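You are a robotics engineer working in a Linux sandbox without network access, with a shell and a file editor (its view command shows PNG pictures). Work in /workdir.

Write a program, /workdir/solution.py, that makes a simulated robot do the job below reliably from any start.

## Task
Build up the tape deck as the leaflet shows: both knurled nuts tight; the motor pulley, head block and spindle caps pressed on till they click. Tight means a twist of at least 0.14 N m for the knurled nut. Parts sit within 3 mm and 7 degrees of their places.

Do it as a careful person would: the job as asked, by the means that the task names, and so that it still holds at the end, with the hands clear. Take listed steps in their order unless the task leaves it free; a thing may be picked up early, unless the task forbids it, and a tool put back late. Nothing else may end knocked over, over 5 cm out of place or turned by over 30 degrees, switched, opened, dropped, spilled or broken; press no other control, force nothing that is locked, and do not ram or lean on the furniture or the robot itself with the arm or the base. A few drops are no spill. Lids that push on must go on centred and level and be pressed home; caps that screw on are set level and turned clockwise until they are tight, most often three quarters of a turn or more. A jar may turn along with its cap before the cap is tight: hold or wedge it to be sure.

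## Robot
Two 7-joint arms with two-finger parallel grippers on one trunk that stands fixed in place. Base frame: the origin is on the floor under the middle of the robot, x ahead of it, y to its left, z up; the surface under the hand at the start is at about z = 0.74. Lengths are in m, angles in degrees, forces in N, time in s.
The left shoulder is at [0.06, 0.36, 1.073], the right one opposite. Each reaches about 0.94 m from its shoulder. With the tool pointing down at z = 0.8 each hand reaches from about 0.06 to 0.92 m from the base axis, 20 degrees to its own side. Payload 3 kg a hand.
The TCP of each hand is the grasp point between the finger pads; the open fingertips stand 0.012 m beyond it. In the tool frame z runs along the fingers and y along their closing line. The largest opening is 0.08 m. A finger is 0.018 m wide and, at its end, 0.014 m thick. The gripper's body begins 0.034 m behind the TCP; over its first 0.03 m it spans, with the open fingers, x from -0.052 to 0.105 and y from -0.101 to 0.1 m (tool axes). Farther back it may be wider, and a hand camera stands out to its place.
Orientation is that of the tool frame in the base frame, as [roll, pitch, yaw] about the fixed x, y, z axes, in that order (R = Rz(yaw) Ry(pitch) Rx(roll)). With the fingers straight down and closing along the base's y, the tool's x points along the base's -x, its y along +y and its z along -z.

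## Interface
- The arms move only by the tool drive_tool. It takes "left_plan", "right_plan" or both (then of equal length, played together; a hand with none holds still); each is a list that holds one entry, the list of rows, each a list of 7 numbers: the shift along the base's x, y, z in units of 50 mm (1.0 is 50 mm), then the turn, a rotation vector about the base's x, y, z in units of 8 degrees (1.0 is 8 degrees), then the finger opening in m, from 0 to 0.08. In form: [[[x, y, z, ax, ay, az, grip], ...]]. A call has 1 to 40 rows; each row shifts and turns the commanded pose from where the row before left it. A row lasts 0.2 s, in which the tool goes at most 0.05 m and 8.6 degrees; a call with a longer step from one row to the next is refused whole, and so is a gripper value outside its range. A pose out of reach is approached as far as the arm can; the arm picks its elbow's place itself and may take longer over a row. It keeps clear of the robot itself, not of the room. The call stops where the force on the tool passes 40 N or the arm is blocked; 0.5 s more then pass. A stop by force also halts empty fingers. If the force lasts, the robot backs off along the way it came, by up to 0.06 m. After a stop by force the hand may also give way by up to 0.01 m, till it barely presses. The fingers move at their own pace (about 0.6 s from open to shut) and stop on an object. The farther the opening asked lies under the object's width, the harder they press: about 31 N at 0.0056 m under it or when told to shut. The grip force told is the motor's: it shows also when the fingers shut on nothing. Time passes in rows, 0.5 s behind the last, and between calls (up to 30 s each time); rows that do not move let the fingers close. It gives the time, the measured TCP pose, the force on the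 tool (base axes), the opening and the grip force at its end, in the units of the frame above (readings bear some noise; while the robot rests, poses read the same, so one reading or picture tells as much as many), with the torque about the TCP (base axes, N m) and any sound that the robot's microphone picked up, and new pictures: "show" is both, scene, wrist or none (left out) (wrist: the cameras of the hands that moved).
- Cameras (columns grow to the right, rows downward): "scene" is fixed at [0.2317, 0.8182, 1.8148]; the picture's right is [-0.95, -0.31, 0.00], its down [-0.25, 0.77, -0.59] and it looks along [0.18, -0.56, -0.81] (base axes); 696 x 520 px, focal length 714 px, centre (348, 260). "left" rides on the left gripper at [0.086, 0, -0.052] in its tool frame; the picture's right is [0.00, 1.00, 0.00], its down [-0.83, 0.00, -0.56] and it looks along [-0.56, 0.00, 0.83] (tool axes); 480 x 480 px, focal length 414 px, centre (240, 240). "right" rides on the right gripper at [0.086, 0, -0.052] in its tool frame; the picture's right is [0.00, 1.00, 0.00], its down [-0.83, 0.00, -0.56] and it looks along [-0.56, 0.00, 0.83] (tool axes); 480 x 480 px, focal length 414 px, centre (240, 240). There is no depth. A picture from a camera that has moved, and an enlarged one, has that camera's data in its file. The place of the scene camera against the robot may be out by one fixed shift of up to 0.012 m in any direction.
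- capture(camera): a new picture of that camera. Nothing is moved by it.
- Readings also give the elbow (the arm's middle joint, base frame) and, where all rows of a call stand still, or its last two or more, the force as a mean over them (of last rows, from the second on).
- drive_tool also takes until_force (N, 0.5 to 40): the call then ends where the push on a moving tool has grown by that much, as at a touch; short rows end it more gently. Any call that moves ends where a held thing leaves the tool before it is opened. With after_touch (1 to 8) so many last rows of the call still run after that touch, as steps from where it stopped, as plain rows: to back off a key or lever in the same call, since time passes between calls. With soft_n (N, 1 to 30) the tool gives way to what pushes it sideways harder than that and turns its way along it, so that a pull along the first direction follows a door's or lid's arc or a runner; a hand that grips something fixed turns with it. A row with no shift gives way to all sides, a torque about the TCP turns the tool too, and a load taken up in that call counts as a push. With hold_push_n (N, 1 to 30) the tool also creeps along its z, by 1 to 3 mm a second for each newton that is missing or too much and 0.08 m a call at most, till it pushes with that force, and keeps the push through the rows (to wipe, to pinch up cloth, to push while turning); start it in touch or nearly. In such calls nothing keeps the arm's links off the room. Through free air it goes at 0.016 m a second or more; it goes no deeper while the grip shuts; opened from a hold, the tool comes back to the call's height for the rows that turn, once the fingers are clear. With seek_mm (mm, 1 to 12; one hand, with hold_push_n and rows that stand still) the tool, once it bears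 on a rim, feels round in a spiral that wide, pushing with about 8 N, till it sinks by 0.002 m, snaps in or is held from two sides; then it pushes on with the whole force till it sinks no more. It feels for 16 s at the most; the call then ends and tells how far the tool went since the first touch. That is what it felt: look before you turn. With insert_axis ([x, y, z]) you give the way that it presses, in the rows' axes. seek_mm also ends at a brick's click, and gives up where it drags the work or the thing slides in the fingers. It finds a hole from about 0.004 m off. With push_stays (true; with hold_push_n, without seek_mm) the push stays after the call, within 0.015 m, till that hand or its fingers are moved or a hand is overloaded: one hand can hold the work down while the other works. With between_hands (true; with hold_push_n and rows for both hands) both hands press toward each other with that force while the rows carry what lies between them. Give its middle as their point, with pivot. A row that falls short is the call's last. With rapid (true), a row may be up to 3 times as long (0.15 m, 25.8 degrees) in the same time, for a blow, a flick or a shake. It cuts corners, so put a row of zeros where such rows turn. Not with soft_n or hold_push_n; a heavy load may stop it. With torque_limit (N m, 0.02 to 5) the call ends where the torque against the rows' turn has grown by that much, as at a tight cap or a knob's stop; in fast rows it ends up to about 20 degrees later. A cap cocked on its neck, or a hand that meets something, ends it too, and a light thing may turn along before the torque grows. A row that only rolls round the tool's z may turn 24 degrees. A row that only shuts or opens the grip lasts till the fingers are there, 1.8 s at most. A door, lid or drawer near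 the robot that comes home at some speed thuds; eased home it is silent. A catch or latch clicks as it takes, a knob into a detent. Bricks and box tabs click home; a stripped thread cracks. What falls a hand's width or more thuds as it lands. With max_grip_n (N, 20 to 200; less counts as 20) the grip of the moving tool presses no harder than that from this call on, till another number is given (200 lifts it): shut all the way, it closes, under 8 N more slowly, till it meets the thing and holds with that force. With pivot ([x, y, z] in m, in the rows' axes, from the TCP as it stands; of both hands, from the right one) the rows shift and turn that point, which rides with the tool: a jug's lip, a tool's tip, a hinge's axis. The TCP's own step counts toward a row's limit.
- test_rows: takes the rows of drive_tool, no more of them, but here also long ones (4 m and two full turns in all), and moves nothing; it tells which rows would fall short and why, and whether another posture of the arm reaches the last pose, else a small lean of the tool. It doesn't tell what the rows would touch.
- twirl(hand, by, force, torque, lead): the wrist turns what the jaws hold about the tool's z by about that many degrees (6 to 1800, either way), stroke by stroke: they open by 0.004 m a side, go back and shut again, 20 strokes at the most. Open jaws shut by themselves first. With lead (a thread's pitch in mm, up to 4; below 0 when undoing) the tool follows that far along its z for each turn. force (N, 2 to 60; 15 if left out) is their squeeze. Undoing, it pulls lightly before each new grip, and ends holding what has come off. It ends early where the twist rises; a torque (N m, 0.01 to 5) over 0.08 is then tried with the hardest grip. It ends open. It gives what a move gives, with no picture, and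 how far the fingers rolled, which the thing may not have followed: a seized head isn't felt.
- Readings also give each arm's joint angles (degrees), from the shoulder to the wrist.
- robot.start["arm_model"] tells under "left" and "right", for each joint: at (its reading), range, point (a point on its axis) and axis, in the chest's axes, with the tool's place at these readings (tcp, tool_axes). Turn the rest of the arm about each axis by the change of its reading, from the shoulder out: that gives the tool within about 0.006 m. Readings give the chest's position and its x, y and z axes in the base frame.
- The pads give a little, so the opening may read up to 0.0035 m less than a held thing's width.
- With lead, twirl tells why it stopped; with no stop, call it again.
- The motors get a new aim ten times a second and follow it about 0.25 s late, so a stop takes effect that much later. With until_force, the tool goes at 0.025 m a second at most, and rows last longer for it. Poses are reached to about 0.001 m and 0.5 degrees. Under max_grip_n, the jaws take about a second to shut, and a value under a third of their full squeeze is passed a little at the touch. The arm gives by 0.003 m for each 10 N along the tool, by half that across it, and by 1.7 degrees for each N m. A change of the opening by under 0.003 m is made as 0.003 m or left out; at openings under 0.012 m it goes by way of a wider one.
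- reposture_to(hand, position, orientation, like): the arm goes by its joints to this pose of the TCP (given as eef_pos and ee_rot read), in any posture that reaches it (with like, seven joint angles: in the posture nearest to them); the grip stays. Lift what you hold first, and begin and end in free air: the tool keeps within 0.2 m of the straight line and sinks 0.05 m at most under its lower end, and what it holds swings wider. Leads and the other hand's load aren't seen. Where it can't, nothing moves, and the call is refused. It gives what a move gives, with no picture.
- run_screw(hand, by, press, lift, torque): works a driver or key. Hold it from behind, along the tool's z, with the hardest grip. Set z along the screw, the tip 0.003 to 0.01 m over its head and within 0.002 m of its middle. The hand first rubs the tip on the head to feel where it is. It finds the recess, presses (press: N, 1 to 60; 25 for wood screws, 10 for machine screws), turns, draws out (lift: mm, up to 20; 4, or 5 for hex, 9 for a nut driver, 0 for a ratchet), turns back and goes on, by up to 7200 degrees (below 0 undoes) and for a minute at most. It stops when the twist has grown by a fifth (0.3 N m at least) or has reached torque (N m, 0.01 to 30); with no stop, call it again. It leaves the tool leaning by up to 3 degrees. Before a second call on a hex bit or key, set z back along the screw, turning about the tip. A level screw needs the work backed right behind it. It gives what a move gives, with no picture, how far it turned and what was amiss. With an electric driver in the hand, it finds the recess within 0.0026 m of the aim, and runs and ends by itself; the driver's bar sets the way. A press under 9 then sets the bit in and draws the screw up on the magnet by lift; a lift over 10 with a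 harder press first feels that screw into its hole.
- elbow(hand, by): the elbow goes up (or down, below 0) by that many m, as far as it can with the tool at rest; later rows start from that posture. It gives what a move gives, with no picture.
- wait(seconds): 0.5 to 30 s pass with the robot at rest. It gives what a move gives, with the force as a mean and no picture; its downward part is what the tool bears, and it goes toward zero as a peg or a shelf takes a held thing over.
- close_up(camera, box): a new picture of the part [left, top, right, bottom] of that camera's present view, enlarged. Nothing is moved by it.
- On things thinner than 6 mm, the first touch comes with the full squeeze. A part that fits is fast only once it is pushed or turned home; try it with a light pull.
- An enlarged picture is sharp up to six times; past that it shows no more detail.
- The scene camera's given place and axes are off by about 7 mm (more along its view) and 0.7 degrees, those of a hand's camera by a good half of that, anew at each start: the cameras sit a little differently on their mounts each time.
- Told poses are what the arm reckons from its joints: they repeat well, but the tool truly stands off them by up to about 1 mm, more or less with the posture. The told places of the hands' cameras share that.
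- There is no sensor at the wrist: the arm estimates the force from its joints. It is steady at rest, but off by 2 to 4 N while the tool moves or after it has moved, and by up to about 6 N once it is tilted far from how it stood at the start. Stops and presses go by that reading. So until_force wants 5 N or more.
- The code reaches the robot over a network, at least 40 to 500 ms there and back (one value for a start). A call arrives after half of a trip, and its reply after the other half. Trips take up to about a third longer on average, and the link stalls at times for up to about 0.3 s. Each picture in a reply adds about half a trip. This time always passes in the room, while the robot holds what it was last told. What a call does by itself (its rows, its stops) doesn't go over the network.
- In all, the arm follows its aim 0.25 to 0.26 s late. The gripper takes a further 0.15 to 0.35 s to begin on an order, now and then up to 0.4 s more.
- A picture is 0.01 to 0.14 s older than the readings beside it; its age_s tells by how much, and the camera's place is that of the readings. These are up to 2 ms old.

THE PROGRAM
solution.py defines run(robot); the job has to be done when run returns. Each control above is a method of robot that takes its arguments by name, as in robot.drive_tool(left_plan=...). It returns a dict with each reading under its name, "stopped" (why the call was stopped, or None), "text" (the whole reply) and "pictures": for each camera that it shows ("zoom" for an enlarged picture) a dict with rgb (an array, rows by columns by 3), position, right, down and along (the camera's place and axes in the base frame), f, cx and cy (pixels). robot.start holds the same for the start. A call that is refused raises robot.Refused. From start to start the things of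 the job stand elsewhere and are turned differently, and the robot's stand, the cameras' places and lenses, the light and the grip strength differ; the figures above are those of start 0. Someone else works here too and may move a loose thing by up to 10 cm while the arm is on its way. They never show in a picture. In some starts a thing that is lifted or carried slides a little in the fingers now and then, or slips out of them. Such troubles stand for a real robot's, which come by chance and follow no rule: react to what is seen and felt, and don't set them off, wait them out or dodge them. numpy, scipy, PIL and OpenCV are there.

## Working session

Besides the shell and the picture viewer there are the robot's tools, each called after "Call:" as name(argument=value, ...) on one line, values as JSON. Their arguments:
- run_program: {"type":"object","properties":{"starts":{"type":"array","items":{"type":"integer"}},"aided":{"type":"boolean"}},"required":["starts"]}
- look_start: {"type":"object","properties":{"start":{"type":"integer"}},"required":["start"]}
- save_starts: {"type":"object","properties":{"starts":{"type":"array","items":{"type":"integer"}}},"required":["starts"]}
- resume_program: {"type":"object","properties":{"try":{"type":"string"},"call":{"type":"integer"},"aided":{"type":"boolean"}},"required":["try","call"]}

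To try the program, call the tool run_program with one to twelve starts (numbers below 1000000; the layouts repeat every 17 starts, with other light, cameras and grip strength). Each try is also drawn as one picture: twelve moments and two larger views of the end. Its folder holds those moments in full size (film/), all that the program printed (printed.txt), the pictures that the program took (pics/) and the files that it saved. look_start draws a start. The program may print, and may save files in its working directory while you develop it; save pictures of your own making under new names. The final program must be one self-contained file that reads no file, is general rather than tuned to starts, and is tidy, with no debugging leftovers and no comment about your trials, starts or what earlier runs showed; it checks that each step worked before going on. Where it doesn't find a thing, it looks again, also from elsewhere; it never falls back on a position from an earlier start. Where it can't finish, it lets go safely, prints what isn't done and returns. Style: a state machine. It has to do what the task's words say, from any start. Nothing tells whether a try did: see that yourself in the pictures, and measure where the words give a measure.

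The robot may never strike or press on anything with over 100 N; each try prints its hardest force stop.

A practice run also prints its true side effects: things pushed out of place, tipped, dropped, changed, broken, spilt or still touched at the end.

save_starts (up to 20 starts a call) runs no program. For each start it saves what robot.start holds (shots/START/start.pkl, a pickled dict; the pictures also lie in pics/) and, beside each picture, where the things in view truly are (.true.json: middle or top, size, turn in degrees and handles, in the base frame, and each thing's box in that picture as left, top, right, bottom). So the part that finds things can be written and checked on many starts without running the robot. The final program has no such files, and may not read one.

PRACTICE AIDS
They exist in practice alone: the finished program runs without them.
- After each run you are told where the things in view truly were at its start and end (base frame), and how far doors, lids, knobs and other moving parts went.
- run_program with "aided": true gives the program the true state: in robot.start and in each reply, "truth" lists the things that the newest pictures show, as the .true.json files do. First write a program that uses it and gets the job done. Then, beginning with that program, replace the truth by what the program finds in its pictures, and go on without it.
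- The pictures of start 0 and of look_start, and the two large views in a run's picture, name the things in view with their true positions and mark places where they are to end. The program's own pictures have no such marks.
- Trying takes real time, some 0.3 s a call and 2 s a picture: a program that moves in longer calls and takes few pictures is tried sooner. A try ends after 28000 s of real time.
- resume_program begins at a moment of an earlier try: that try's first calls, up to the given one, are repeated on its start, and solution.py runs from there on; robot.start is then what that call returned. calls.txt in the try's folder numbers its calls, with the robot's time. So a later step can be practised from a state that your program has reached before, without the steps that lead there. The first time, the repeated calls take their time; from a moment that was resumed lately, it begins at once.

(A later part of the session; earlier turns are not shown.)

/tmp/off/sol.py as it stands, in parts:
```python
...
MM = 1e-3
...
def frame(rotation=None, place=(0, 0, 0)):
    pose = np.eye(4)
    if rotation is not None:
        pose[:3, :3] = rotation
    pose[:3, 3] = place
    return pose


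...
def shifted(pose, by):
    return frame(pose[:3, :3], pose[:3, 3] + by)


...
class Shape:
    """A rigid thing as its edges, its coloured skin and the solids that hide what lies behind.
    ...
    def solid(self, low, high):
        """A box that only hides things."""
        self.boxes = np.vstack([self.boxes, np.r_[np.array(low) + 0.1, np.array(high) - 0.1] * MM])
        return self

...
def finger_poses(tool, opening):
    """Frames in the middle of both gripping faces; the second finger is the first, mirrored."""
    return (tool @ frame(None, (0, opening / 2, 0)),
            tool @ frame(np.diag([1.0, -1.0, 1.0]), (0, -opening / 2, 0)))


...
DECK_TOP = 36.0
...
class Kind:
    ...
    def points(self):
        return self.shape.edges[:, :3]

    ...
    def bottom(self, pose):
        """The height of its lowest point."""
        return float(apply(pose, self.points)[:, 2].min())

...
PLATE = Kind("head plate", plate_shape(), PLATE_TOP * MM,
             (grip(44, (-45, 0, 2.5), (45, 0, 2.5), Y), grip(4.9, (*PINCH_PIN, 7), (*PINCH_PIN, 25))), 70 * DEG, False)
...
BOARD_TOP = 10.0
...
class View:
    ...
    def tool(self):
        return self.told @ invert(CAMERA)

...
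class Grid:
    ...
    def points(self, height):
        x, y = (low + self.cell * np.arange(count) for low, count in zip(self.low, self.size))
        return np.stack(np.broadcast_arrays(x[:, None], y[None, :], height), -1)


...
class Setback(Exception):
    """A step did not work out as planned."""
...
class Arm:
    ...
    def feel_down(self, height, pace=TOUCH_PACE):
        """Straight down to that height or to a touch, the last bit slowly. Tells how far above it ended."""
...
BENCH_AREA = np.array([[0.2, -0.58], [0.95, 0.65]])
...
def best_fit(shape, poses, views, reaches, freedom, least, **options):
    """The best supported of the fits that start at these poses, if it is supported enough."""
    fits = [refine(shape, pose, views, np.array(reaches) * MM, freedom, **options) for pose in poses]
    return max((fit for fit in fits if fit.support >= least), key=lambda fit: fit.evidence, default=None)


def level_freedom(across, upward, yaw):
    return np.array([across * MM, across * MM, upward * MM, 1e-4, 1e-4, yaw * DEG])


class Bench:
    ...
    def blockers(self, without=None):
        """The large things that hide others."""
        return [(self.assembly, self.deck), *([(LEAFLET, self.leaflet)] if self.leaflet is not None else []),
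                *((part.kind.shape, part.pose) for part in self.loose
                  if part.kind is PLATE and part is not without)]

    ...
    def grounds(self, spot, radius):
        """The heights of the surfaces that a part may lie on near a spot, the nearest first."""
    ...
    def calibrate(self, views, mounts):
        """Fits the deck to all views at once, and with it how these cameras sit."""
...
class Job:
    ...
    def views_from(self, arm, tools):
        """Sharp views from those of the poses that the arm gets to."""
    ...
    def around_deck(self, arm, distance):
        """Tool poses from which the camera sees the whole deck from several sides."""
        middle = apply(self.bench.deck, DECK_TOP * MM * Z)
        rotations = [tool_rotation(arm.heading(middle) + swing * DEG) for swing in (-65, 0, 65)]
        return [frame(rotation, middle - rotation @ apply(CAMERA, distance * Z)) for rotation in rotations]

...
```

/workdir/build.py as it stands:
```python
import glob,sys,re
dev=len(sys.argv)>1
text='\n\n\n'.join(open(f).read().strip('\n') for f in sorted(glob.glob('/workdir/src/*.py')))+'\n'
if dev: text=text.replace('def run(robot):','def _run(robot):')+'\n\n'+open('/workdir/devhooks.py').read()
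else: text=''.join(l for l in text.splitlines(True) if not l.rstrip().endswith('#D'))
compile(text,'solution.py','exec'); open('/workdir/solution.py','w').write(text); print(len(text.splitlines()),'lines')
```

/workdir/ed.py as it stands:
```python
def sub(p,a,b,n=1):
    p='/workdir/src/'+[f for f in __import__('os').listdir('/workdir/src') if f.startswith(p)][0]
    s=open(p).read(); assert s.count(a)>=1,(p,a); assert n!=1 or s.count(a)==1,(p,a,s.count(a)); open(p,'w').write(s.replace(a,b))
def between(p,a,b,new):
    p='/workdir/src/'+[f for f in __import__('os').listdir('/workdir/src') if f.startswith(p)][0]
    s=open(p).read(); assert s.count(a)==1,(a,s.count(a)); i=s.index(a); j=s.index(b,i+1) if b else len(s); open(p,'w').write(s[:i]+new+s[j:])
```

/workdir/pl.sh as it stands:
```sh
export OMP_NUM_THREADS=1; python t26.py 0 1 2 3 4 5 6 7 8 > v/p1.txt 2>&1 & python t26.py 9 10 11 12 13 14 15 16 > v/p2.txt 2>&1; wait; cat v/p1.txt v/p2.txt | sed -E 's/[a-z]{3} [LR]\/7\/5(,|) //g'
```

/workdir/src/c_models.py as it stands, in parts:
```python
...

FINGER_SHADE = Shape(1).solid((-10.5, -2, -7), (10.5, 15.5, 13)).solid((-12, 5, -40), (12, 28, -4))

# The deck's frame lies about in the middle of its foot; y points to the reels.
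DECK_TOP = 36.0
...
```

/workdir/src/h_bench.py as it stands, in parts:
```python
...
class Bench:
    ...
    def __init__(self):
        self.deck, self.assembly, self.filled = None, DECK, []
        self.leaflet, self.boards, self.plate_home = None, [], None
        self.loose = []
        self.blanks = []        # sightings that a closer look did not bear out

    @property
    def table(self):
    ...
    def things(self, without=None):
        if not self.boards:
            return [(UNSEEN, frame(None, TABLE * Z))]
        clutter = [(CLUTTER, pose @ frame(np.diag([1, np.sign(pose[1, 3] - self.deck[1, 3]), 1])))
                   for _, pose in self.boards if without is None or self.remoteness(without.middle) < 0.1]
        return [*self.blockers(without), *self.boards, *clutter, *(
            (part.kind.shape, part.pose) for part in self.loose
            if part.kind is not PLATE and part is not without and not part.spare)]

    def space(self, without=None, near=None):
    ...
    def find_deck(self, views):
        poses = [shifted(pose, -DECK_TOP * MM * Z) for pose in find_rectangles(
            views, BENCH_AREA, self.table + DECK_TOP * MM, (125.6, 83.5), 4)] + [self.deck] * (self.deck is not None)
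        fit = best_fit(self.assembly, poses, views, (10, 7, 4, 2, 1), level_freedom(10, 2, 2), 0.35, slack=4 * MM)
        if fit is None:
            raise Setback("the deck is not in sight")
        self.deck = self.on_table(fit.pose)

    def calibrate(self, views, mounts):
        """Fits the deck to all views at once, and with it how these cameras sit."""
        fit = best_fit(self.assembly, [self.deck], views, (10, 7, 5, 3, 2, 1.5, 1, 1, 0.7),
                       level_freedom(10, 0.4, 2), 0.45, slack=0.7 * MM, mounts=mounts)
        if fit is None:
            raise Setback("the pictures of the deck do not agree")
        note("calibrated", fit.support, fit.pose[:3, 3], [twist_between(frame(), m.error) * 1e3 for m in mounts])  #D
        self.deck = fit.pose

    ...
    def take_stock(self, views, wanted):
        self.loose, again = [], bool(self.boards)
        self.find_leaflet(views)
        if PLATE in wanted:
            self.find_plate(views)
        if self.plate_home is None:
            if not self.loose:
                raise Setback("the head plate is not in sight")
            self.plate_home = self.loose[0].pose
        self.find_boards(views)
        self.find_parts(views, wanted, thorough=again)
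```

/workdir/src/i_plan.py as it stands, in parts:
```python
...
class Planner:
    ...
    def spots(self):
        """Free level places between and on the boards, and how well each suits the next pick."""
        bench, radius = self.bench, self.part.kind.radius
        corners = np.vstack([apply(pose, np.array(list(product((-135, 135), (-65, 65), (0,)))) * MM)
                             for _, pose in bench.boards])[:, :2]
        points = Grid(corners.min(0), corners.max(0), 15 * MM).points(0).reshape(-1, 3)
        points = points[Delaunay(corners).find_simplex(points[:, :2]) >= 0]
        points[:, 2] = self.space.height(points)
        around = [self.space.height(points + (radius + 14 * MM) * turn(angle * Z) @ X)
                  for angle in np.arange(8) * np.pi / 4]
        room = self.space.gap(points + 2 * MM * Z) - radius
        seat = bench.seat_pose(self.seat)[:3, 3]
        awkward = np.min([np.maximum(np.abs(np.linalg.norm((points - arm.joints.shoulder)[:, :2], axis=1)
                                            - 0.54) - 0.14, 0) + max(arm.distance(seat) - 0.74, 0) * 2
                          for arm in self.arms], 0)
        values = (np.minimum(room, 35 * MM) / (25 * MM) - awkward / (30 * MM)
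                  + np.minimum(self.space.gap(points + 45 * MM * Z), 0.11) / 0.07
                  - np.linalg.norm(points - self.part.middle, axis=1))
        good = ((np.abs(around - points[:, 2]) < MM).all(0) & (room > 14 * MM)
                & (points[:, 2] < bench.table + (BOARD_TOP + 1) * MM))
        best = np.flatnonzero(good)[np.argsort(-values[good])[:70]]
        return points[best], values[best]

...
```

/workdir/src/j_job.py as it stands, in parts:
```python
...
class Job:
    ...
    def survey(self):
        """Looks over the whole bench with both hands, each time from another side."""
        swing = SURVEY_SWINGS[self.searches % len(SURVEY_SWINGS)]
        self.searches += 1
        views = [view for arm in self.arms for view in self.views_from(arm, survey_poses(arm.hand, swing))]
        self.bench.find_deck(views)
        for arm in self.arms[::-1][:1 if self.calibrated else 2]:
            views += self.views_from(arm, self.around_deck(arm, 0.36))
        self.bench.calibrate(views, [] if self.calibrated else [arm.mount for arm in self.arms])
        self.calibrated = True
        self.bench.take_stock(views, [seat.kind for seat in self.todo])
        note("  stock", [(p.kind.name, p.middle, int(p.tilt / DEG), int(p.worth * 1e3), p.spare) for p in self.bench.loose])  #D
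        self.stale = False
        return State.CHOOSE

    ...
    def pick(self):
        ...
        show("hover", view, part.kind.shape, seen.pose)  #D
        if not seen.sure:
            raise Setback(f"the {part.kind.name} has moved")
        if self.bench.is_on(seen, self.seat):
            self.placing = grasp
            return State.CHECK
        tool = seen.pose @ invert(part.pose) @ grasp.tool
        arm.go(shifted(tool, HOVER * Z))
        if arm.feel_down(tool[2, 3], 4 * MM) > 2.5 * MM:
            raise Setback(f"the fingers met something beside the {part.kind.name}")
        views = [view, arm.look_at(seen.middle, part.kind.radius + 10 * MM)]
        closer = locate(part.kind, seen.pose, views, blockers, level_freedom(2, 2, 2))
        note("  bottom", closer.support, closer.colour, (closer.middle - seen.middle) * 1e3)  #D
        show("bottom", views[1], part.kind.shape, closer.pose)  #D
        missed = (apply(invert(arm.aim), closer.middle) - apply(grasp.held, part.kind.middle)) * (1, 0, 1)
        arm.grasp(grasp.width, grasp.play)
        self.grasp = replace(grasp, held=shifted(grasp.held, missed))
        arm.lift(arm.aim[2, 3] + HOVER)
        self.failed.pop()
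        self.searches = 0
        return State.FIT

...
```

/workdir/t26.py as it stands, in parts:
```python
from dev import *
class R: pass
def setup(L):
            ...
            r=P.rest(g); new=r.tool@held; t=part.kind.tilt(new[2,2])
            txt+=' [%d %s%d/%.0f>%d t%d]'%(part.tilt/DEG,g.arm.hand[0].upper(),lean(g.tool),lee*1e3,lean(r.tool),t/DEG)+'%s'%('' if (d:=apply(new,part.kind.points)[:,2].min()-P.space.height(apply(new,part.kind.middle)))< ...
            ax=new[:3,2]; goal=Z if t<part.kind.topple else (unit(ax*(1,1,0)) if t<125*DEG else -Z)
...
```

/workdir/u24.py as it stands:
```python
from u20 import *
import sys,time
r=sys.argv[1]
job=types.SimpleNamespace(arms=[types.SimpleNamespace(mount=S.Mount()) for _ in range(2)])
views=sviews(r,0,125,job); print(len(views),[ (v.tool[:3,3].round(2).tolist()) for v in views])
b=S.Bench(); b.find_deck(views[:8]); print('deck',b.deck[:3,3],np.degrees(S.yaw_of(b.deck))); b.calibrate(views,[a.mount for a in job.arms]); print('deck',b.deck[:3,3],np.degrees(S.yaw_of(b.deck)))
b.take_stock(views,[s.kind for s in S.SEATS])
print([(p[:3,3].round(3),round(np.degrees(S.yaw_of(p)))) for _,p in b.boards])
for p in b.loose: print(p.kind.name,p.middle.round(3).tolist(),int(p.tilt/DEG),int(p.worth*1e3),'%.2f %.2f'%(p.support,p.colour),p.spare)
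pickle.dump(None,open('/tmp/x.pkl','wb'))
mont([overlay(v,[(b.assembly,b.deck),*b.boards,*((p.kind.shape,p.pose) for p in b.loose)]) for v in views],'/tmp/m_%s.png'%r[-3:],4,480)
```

```bash
cd /workdir && sed -i 's/^class R: pass/class R: pass\ndef tilt_of(p): return np.arccos(np.clip(p[2,2],-1,1))/' t26.py && sed -i "s/txt+=' \[%d %s%d\/%.0f>%d t%d\]'%(part.tilt\/DEG,g.arm.hand\[0\].upper(),lean(g.tool),lee\*1e3,lean(r.tool),t\/DEG)/txt+=' [%d %s%d\/%.0f>%d t%d x%d]'%(part.tilt\/DEG,g.arm.hand[0].upper(),lean(g.tool),lee*1e3,lean(r.tool),t\/DEG,1e3*(new[0,3]-min(p[0,3] for _,p in B.boards)+0.155))/" t26.py && time bash pl.sh > v/pl_before.txt; cat v/pl_before.txt
```

```text
0 mot [86 R-10/7>55 t21 x184] R/7/5, hea L/5/5, knu L11/7/5, spi [90 L-20/7>52 t18 x62]d1 L/7/5 t24
1 mot [86 R-25/5>48 t13 x244]d1 R/7/5, knu [90 R-5/4>-5 t90 x28] [90 R-30/6>50 t9 x34] R/7/5, hea [25 L0/2>-25 t0 x169] L/7/5, gui [89 L-20/7>55 t15 x77] R/7/5, t40
2 mot [86 R-20/7>48 t18 x94] R/7/5, knu [179 R50/7>-22 t107 x38] [90 L-25/7>52 t12 x33] R/7/5, knu [176 L-10/3>52 t114 x154]d1 [90 L-30/7>50 t10 x154] L/7/5, t29
3 mot [87 R-25/4>52 t9 x167] R/7/5, hea [89 L0/3>0 t89 x162] [90 L-20/7>55 t14 x166] L/7/5w21, gui [89 R-15/4>55 t19 x167] R/7/5, spi [91 R0/7>0 t90 x80] [90 R-25/7>52 t12 x75] R/7/5 t70
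4 mot [86 R50/3>-25 t11 x79] L/7/5, fly L20/7/5, knu [178 L45/5>-22 t112 x159] [90 R-25/7>52 t12 x151] L/7/5, gui [89 R-15/3>55 t19 x61] L/7/5, spi [140 R30/7>-20 t90 x213] [90 L-25/7>52 t12 x213] R/7/5 t62
5 mot [86 R-30/7>52 t4 x274] R/7/5, hea L/7/5w21, t18
6 mot [86 R0/4>-5 t90 x234] [90 R-25/6>50 t14 x258] R/7/5, t19
7 mot [86 L-10/4>52 t24 x30]d3 L/7/5, fly R19/7/5, t14
8 mot [132 R-20/7>22 t90 x64] [90 L-25/7>52 t12 x25] R/7/5, idl L34/7/5, hea L/7/5w21, t18
9 mot [86 R45/7>-25 t16 x113] L/7/5, pin [89 L-15/4>52 t22 x154]d1 L/7/5, hea [87 L-5/7>-2 t90 x34] [90 L-30/7>52 t7 x34] L/7/5, gui [0 R0/7>0 t0 x124] L/7/5, spi [91 R-20/7>52 t18 x139]d1 R/7/5 t43
10 mot [89 R-20/3>52 t17 x274]d1 R/7/5, idl [30 L5/7>35 t0 x35] L/7/5, ree R-22/7/5, spi [88 R-20/7>52 t15 x243] R/7/5, spi [87 L-20/7>52 t14 x36] L/7/5 t29
11 mot [87 R0/7>2 t89 x125] [90 R-25/7>52 t12 x80] R/7/5, fly L20/7/5, hea [92 L50/3>-28 t14 x152] L/7/5, gui R/6/5, t21
12 mot [86 R-25/7>52 t8 x34] L/7/5, fly L-20/7/5, idl R27/3/5, knu [85 L35/5>-28 t23 x152] L/7/5, hea L26/6/5w21, spi [91 L-20/7>52 t18 x34]d1 L/7/5, spi [87 L-20/7>52 t15 x34] L/7/5 t26
13 mot [86 L-20/5>52 t14 x30] L/7/5, hea L/7/5w21, gui [89 L-20/7>52 t17 x137] R/7/5, spi [0 R0/7>0 t0 x138] L/7/5, t34
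14 mot [86 R0/6>2 t88 x126] [90 R-25/7>52 t12 x29] L/7/5, idl R30/7/5, t21
15 mot [86 R50/2>-18 t18 x240]d4 R/7/5w15, pin [89 L35/2>-28 t31 x156]d1 L/7/5, hea L/7/5w21, t23
16 mot [86 R-25/5>50 t11 x27]d1 L/7/5, idl [31 L0/7>-30 t1 x44] L/7/5, hea [26 R29/4>52 t0 x29] R/7/5, gui [89 L-20/5>52 t18 x41]d1 L/7/5, ree R22/7/5, spi [91 R-20/7>52 t18 x254]d1 R/7/5 t33
real	4m57.724s
user	8m45.021s
sys	0m1.616s
```

```bash
cd /workdir && cat > /tmp/e.py <<'E'
import sys; sys.path.insert(0,'/workdir')
from ed import *
# A
sub('h','''            views, BENCH_AREA, self.table + DECK_TOP * MM, (125.6, 83.5), 4)] + [self.deck] * (self.deck is not None)
        fit = best_fit(self.assembly, poses, views, (10, 7, 4, 2, 1), level_freedom(10, 2, 2), 0.35, slack=4 * MM)
''','''            views, BENCH_AREA, self.table + DECK_TOP * MM, (125.6, 83.5), 8)] + [self.deck] * (self.deck is not None)
        fit = best_fit(self.assembly, poses, views, (20, 14, 10, 7, 4, 2, 1), level_freedom(10, 2, 2), 0.4,
                       slack=6 * MM)
''')
sub('h','''        fit = best_fit(self.assembly, [self.deck], views, (10, 7, 5, 3, 2, 1.5, 1, 1, 0.7),
                       level_freedom(10, 0.4, 2), 0.45, slack=0.7 * MM, mounts=mounts)
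        if fit is None:
''','''        reaches = (22, 18, 14, 10) * bool(mounts) + (10, 7, 5, 3, 2, 1.5, 1, 1, 0.7)
        fit = best_fit(self.assembly, [self.deck], views, reaches, level_freedom(10, 0.4, 2),
                       0.55 if self.filled else 0.62, slack=0.7 * MM, mounts=mounts)
        if fit is None:
            for mount in mounts:
                mount.error = frame()
''')
sub('j','''        for arm in self.arms[::-1][:1 if self.calibrated else 2]:
            views += self.views_from(arm, self.around_deck(arm, 0.36))
        self.bench.calibrate(views, [] if self.calibrated else [arm.mount for arm in self.arms])
        self.calibrated = True
''','''        for arm in self.arms[::-1][:1 if self.calibrated else 2]:
            views += self.views_from(arm, self.around_deck(arm, 0.36))
        mounts, self.calibrated = [arm.mount for arm in self.arms if not self.calibrated], False
        self.bench.calibrate(views, mounts)
        self.calibrated = True
''')
# B
sub('c','''FINGER_SHADE = Shape(1).solid((-10.5, -2, -7), (10.5, 15.5, 13)).solid((-12, 5, -40), (12, 28, -4))
''','''FINGER_SHADE = Shape(1).solid((-10.5, -2, -7), (10.5, 15.5, 13)).solid((-12, 5, -40), (12, 28, -4))
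UNDER_FINGER = Shape(1).solid((-9, 0, 12), (9, 14.5, 13))
''')
sub('h','''        self.blanks = []        # sightings that a closer look did not bear out
''','''        self.blanks = []        # sightings that a closer look did not bear out
        self.touches = []       # poses of fingers that came down on something
''')
sub('h','''        return [*self.blockers(without), *self.boards, *clutter, *(
            (part.kind.shape, part.pose) for part in self.loose
            if part.kind is not PLATE and part is not without and not part.spare)]
''','''        parts = [(part.kind.shape, self.at_highest(part)) for part in self.loose
                 if part.kind is not PLATE and part is not without and not part.spare]
        return [*self.blockers(without), *self.boards, *clutter, *parts,
                *((UNDER_FINGER, pose) for pose in self.touches)]

    def at_highest(self, part):
        """A part's pose if it lies on the board at whose edge it was seen, which is hard to tell from afar."""
        rise = max(self.grounds(part.middle, part.kind.radius)) - part.kind.bottom(part.pose)
        return shifted(part.pose, np.clip(rise, 0, BOARD_TOP * MM) * Z)
''')
sub('h','''        self.loose, again = [], bool(self.boards)
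''','''        self.loose, self.touches, again = [], [], bool(self.boards)
''')
sub('j','''        if arm.feel_down(tool[2, 3], 4 * MM) > 2.5 * MM:
            raise Setback(f"the fingers met something beside the {part.kind.name}")
''','''        if arm.feel_down(tool[2, 3], 4 * MM) > 2.5 * MM:
            self.bench.touches += finger_poses(arm.measured, arm.opening)
            raise Setback(f"the fingers met something beside the {part.kind.name}")
''')
sub('j','''        self.failed.pop()
        self.searches = 0
''','''        self.failed.pop()
        self.searches, self.bench.touches = 0, []
''')
# C
sub('i','''        values = (np.minimum(room, 35 * MM) / (25 * MM) - awkward / (30 * MM)
''','''        near_edge = (np.maximum(corners[:, 0].min() + 0.11 - points[:, 0], 0)      # of the table, in front
                     + np.maximum(points[:, 1] - corners[:, 1].max() + 0.06, 0))   # and on the left
        values = (np.minimum(room, 35 * MM) / (25 * MM) - awkward / (30 * MM) - near_edge / (45 * MM)
''')
E
python /tmp/e.py && python build.py dev && time bash pl.sh > v/pl_after.txt; cat v/pl_after.txt
```

```text
2516 lines
0 mot [86 R-10/7>55 t21 x184] R/7/5, hea L/5/5, knu L11/7/5, spi [90 L-20/7>52 t18 x137]d1 R/7/5 t18
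1 mot [86 R-25/5>48 t13 x244]d1 R/7/5, knu [90 L45/7>45 t90 x154] [90 L-30/7>50 t10 x154] L/7/5, hea [25 L0/2>-25 t0 x169] L/7/5, gui [89 L-20/7>55 t15 x154] L/7/5, t31
2 mot [86 R-20/7>48 t18 x139] R/7/5, knu [179 L50/3>-22 t106 x160] [90 L-25/7>52 t12 x154] L/7/5, knu [176 L-10/3>50 t116 x154] [90 L-30/7>50 t10 x154] L/7/5, t26
3 mot [87 R-25/4>52 t9 x167] R/7/5, hea [89 L0/3>0 t89 x162] [90 L-20/7>55 t14 x166] L/7/5w21, gui [89 R-15/4>55 t19 x167] R/7/5, spi [91 R0/7>-5 t90 x158] [90 R-25/7>52 t12 x149] R/7/5 t40
4 mot [86 R50/3>-25 t11 x151] L/7/5, fly L20/7/5, knu [178 L45/5>-22 t112 x159] [90 R-25/7>52 t12 x151] L/7/5, gui [89 R-15/3>55 t19 x135] L/7/5, spi [140 R30/7>-20 t90 x213] [90 L-25/7>52 t12 x213] R/7/5 t47
5 mot [86 R-30/7>52 t4 x274] R/7/5, hea L/7/5w21, t18
6 mot [86 R0/4>-5 t90 x234] [90 R-25/6>50 t14 x258] R/7/5, t20
7 mot [86 L-10/4>52 t24 x135]d3 R/7/5, fly R19/7/5, t12
8 mot [132 R-20/7>22 t90 x98] [90 L-25/7>50 t14 x180] L/7/5, idl L34/7/5, hea L/7/5w21, t19
9 mot [86 L-15/5>55 t16 x121] L/7/5, pin [89 L-15/4>52 t22 x154]d1 L/7/5, hea [87 L-5/7>-2 t90 x144] [90 L-25/7>55 t9 x154] L/7/5, gui [0 R0/7>0 t0 x139] L/7/5, spi [91 R-20/7>52 t18 x139]d1 R/7/5 t31
10 mot [89 R-20/3>52 t17 x274]d1 R/7/5, idl [30 L5/7>35 t0 x184] R/7/5, ree R-22/7/5, spi [88 R-20/7>52 t15 x243] R/7/5, spi [87 L-20/7>52 t14 x153] L/7/5 t26
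11 mot [87 R0/7>2 t89 x125] [90 R-25/7>52 t12 x137] R/7/5, fly L20/7/5, hea [92 L50/3>-28 t14 x152] L/7/5, gui R/6/5, t21
12 mot [86 R-25/7>50 t11 x94] L/7/5, fly L-20/7/5, idl R27/3/5, knu [85 L35/5>-28 t23 x154] L/7/5, hea L26/6/5w21, spi [91 L-20/7>52 t18 x169]d1 L/7/5, spi [87 L-20/7>52 t15 x169] L/7/5 t21
13 mot [86 L-20/4>52 t14 x136] L/7/5, hea L/7/5w21, gui [89 L-20/7>52 t17 x137] R/7/5, spi [0 R0/7>0 t0 x138] L/7/5, t24
14 mot [86 R0/6>2 t88 x126] [90 R-25/7>52 t12 x242] R/7/5, idl R30/7/5, t18
15 mot [86 R50/2>-18 t18 x240]d4 R/7/5w15, pin [89 L30/3>-28 t35 x156] L/7/5, hea L/7/5w21, t21
16 mot [86 R-25/5>50 t11 x241]d1 R/7/5, idl [31 L0/7>-30 t1 x104] L/7/5, hea [26 R29/4>50 t3 x149] R/7/5, gui [89 L-15/7>52 t23 x168] R/7/5, ree R22/7/5, spi [91 R-20/7>52 t18 x254]d1 R/7/5 t26
real	3m57.041s
user	7m4.657s
sys	0m1.424s
```

```bash
cd /workdir && export OMP_NUM_THREADS=1; (python t24.py 0 1 2 3 4 5 6 7 8 > v/s1.txt 2>&1 & python t24.py 9 10 11 12 13 14 15 16 > v/s2.txt 2>&1; wait; cat v/s1.txt v/s2.txt); (python u24.py 036_start132 | tail -n +2 > v/s1.txt 2>&1 & python u24.py 036_start136 | tail -n +2 > v/s2.txt 2>&1; wait; cat v/s1.txt v/s2.txt)
```

```text
0 fly:315 idl:315 ree:327 gui:184 ree:349 gui:172 hea:416 pin:183 mot:126 spi:129 spi:193 hea:112 knu:133 knu:135 | ree:109S ree:72S hea:98S hea:45S gui:59S hea:48S knu:38S idl:31S t 10 32
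1 fly:322 idl:339 ree:359 gui:187 ree:383 gui:135 hea:483 pin:212 mot:129 spi:194 spi:189 hea:206 knu:137 knu:103 | ree:127S knu:62S ree:60S idl:114S knu:67S hea:33S knu:64S hea:32S t 9 29
2 fly:336 idl:377 ree:352 gui:205 ree:352 gui:201 hea:482 pin:168 mot:164 spi:179 spi:175 hea:245 knu:144 knu:163 | ree:96S ree:52S ree:50S ree:45S ree:42S ree:37S knu:79S knu:74S hea:85S knu:45S knu:45S idl:35S knu:31S t 10 32
3 fly:250 idl:334 ree:368 gui:139 ree:346 gui:200 hea:434 pin:193 mot:132 spi:105 spi:176 hea:202 knu:159 knu:119 | hea:40S mot:33S mot:31S t 10 27
4 fly:284 idl:270 ree:349 gui:169 ree:353 gui:114 hea:450 pin:188 mot:82 spi:130 spi:171 hea:152 knu:141 knu:211 | hea:51S gui:77S hea:74S gui:60S knu:43S knu:38S t 9 28
5 fly:326 idl:338 ree:372 gui:197 ree:398 gui:191 hea:456 pin:172 mot:126 spi:193 spi:189 hea:219 knu:141 knu:135 | ree:45S hea:128S gui:111S knu:77S knu:31S gui:76S fly:41S knu:36S hea:36S t 7 30
6 fly:273 idl:377 ree:351 gui:205 ree:381 gui:204 hea:465 pin:176 mot:108 spi:194 spi:194 hea:159 knu:141 knu:131 | ree:75S hea:101S knu:48S hea:40S gui:75S knu:62S knu:56S t 9 31
7 fly:264 idl:284 ree:350 gui:185 ree:353 gui:209 hea:439 pin:164 mot:97 spi:171 spi:179 hea:136 knu:122 knu:143 | ree:116S ree:114S knu:59S hea:84S knu:52S gui:64S gui:61S hea:35S hea:31S t 9 31
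8 fly:382 idl:292 ree:357 gui:210 ree:371 gui:224 hea:458 pin:195 mot:157 spi:183 spi:191 hea:158 knu:128 knu:123 | gui:42S gui:102S hea:104S gui:65S t 8 30
9 fly:263 idl:329 ree:381 gui:183 ree:344 gui:183 hea:440 pin:126 mot:110 spi:116 spi:190 hea:198 knu:141 knu:126 | ree:67S knu:40S knu:79S hea:89S knu:60S idl:54S t 9 31
10 fly:287 idl:268 ree:349 gui:162 ree:319 gui:184 hea:474 pin:179 mot:99 spi:110 spi:131 hea:203 knu:122 knu:136 | knu:40S knu:34S ree:82S hea:47S ree:60S ree:53S knu:52S gui:38S t 9 25
11 fly:290 idl:312 ree:303 gui:162 ree:355 gui:180 hea:383 pin:177 mot:84 spi:164 spi:163 hea:135(!hea d1 a179) knu:131 knu:132 | idl:99S idl:48S knu:38S t 10 30
12 fly:337 idl:273 ree:346 gui:159 ree:331 gui:186 hea:487 pin:194 mot:118 spi:139 spi:146 hea:225 knu:137 knu:111 | ree:115S hea:68S hea:47S gui:101S ree:30S knu:71S knu:33S t 9 31
13 fly:284 idl:332 ree:330 gui:192 ree:354 gui:161 hea:457 pin:202 mot:108 spi:160 spi:159 hea:184 knu:136 knu:143 | hea:77S hea:72S hea:49S knu:40S hea:37S idl:30S knu:72S t 9 32
14 fly:285 idl:281 ree:363 gui:208 ree:331 gui:181 hea:428 pin:193 mot:150 spi:185 spi:194 hea:210 knu:135 knu:153 | ree:103S hea:108S hea:97S knu:54S ree:49S knu:62S pin:63S knu:64S pin:63S knu:30S t 8 31
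15 fly:278 idl:351 ree:359 gui:186 ree:342 gui:149 hea:456 pin:140 mot:114 spi:168 spi:167 hea:216 knu:130 knu:118 | knu:37S gui:69S knu:38S knu:36S t 10 29
16 fly:304 idl:253 ree:360 gui:182 ree:322 gui:99 hea:473 pin:188 mot:112 spi:168 spi:109 hea:209 knu:124 knu:144 | ree:102S hea:109S knu:35S ree:90S pin:48S knu:60S hea:45S knu:56S ree:46S ree:46S knu:47S t 9 27
deck [0.66 0.18 0.74] -89.87364210364149
calibrated 0.7817 [0.66 0.19 0.74] ([ 4.24 -3.09 -7.59  7.8   3.89  4.88] [ -1.77   4.24   6.85   2.28  -1.1  -10.76])
deck [0.66 0.19 0.74] -90.10182760017759
[(array([ 0.61, -0.05,  0.74]), 1), (array([0.62, 0.43, 0.74]), 4)]
head plate [0.618, 0.467, 0.762] 2 421 0.81 0.99 False
reel table [0.726, 0.009, 0.767] 0 347 0.80 0.96 False
idler wheel [0.664, -0.039, 0.761] 0 318 0.80 0.98 False
reel table [0.491, -0.096, 0.767] 0 316 0.73 1.00 False
flywheel [0.579, -0.012, 0.776] 0 293 0.84 0.69 False
head block [0.642, 0.378, 0.761] 1 211 0.79 0.94 False
pinch roller [0.756, 0.374, 0.76] 0 203 0.83 0.96 False
guide roller [0.634, -0.087, 0.76] 0 167 0.72 0.96 False
spindle cap [0.768, -0.055, 0.759] 0 157 0.74 0.97 False
spindle cap [0.766, -0.111, 0.759] 0 153 0.73 0.97 False
knurled nut [0.572, 0.343, 0.759] 0 147 0.71 1.00 False
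knurled nut [0.744, 0.416, 0.757] 1 127 0.73 0.83 False
guide roller [0.619, -0.156, 0.749] 89 119 0.57 1.00 False
motor pulley [0.567, -0.075, 0.759] 86 100 0.62 0.87 False
knurled nut [0.548, 0.441, 0.763] 82 64 0.55 0.83 True
reel table [0.5, 0.34, 0.778] 95 64 0.43 0.91 True
knurled nut [0.554, 0.487, 0.759] 76 42 0.45 0.93 True
knurled nut [0.677, 0.497, 0.76] 76 39 0.49 0.82 True
knurled nut [0.907, -0.327, 0.751] 131 70 0.47 1.00 True
deck [0.48 0.09 0.74] 157.3391606531082
calibrated 0.7638 [0.48 0.09 0.74] ([ 1.01  7.44  0.6   5.05 -3.49  9.15] [-0.97 -2.37 -5.78 -1.31 -1.58 -3.55])
deck [0.48 0.09 0.74] 156.90981128028136
[(array([ 0.48, -0.17,  0.74]), 0), (array([0.48, 0.33, 0.74]), -2)]
head plate [0.485, 0.369, 0.765] 0 424 0.86 0.98 False
reel table [0.582, -0.147, 0.766] 0 358 0.77 1.00 False
reel table [0.44, -0.149, 0.764] 0 325 0.78 0.92 False
flywheel [0.335, -0.13, 0.775] 0 298 0.82 0.75 False
idler wheel [0.345, -0.247, 0.762] 0 287 0.74 0.98 False
head block [0.49, 0.319, 0.761] 0 208 0.80 0.94 False
pinch roller [0.623, 0.25, 0.76] 0 194 0.82 0.95 False
guide roller [0.411, -0.091, 0.76] 0 189 0.78 0.99 False
guide roller [0.625, -0.234, 0.762] 0 179 0.71 1.00 False
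spindle cap [0.511, -0.171, 0.759] 0 164 0.80 0.89 False
knurled nut [0.469, 0.418, 0.75] 2 162 0.83 1.00 False
knurled nut [0.552, 0.251, 0.758] 0 139 0.69 0.98 False
reel table [0.547, 0.414, 0.766] 95 112 0.51 0.99 True
motor pulley [0.597, -0.088, 0.757] 86 111 0.66 0.86 False
spindle cap [0.408, -0.292, 0.748] 90 114 0.62 0.98 False
reel table [0.428, 0.418, 0.774] 95 70 0.42 0.99 True
knurled nut [0.751, -0.427, 0.751] 118 62 0.48 0.99 True
knurled nut [0.796, -0.447, 0.751] 29 54 0.44 1.00 True
pinch roller [0.796, -0.505, 0.754] 57 40 0.42 0.97 True
```

```bash
cd /workdir && python build.py && python tidy.py && cp solution.py sol_038.py
```

```text
2433 lines
long []
dev []
once ['recover', 'choose', 'tighten', 'push', 'inspect', 'review', 'survey', 'LEANING']
undefined set()
```

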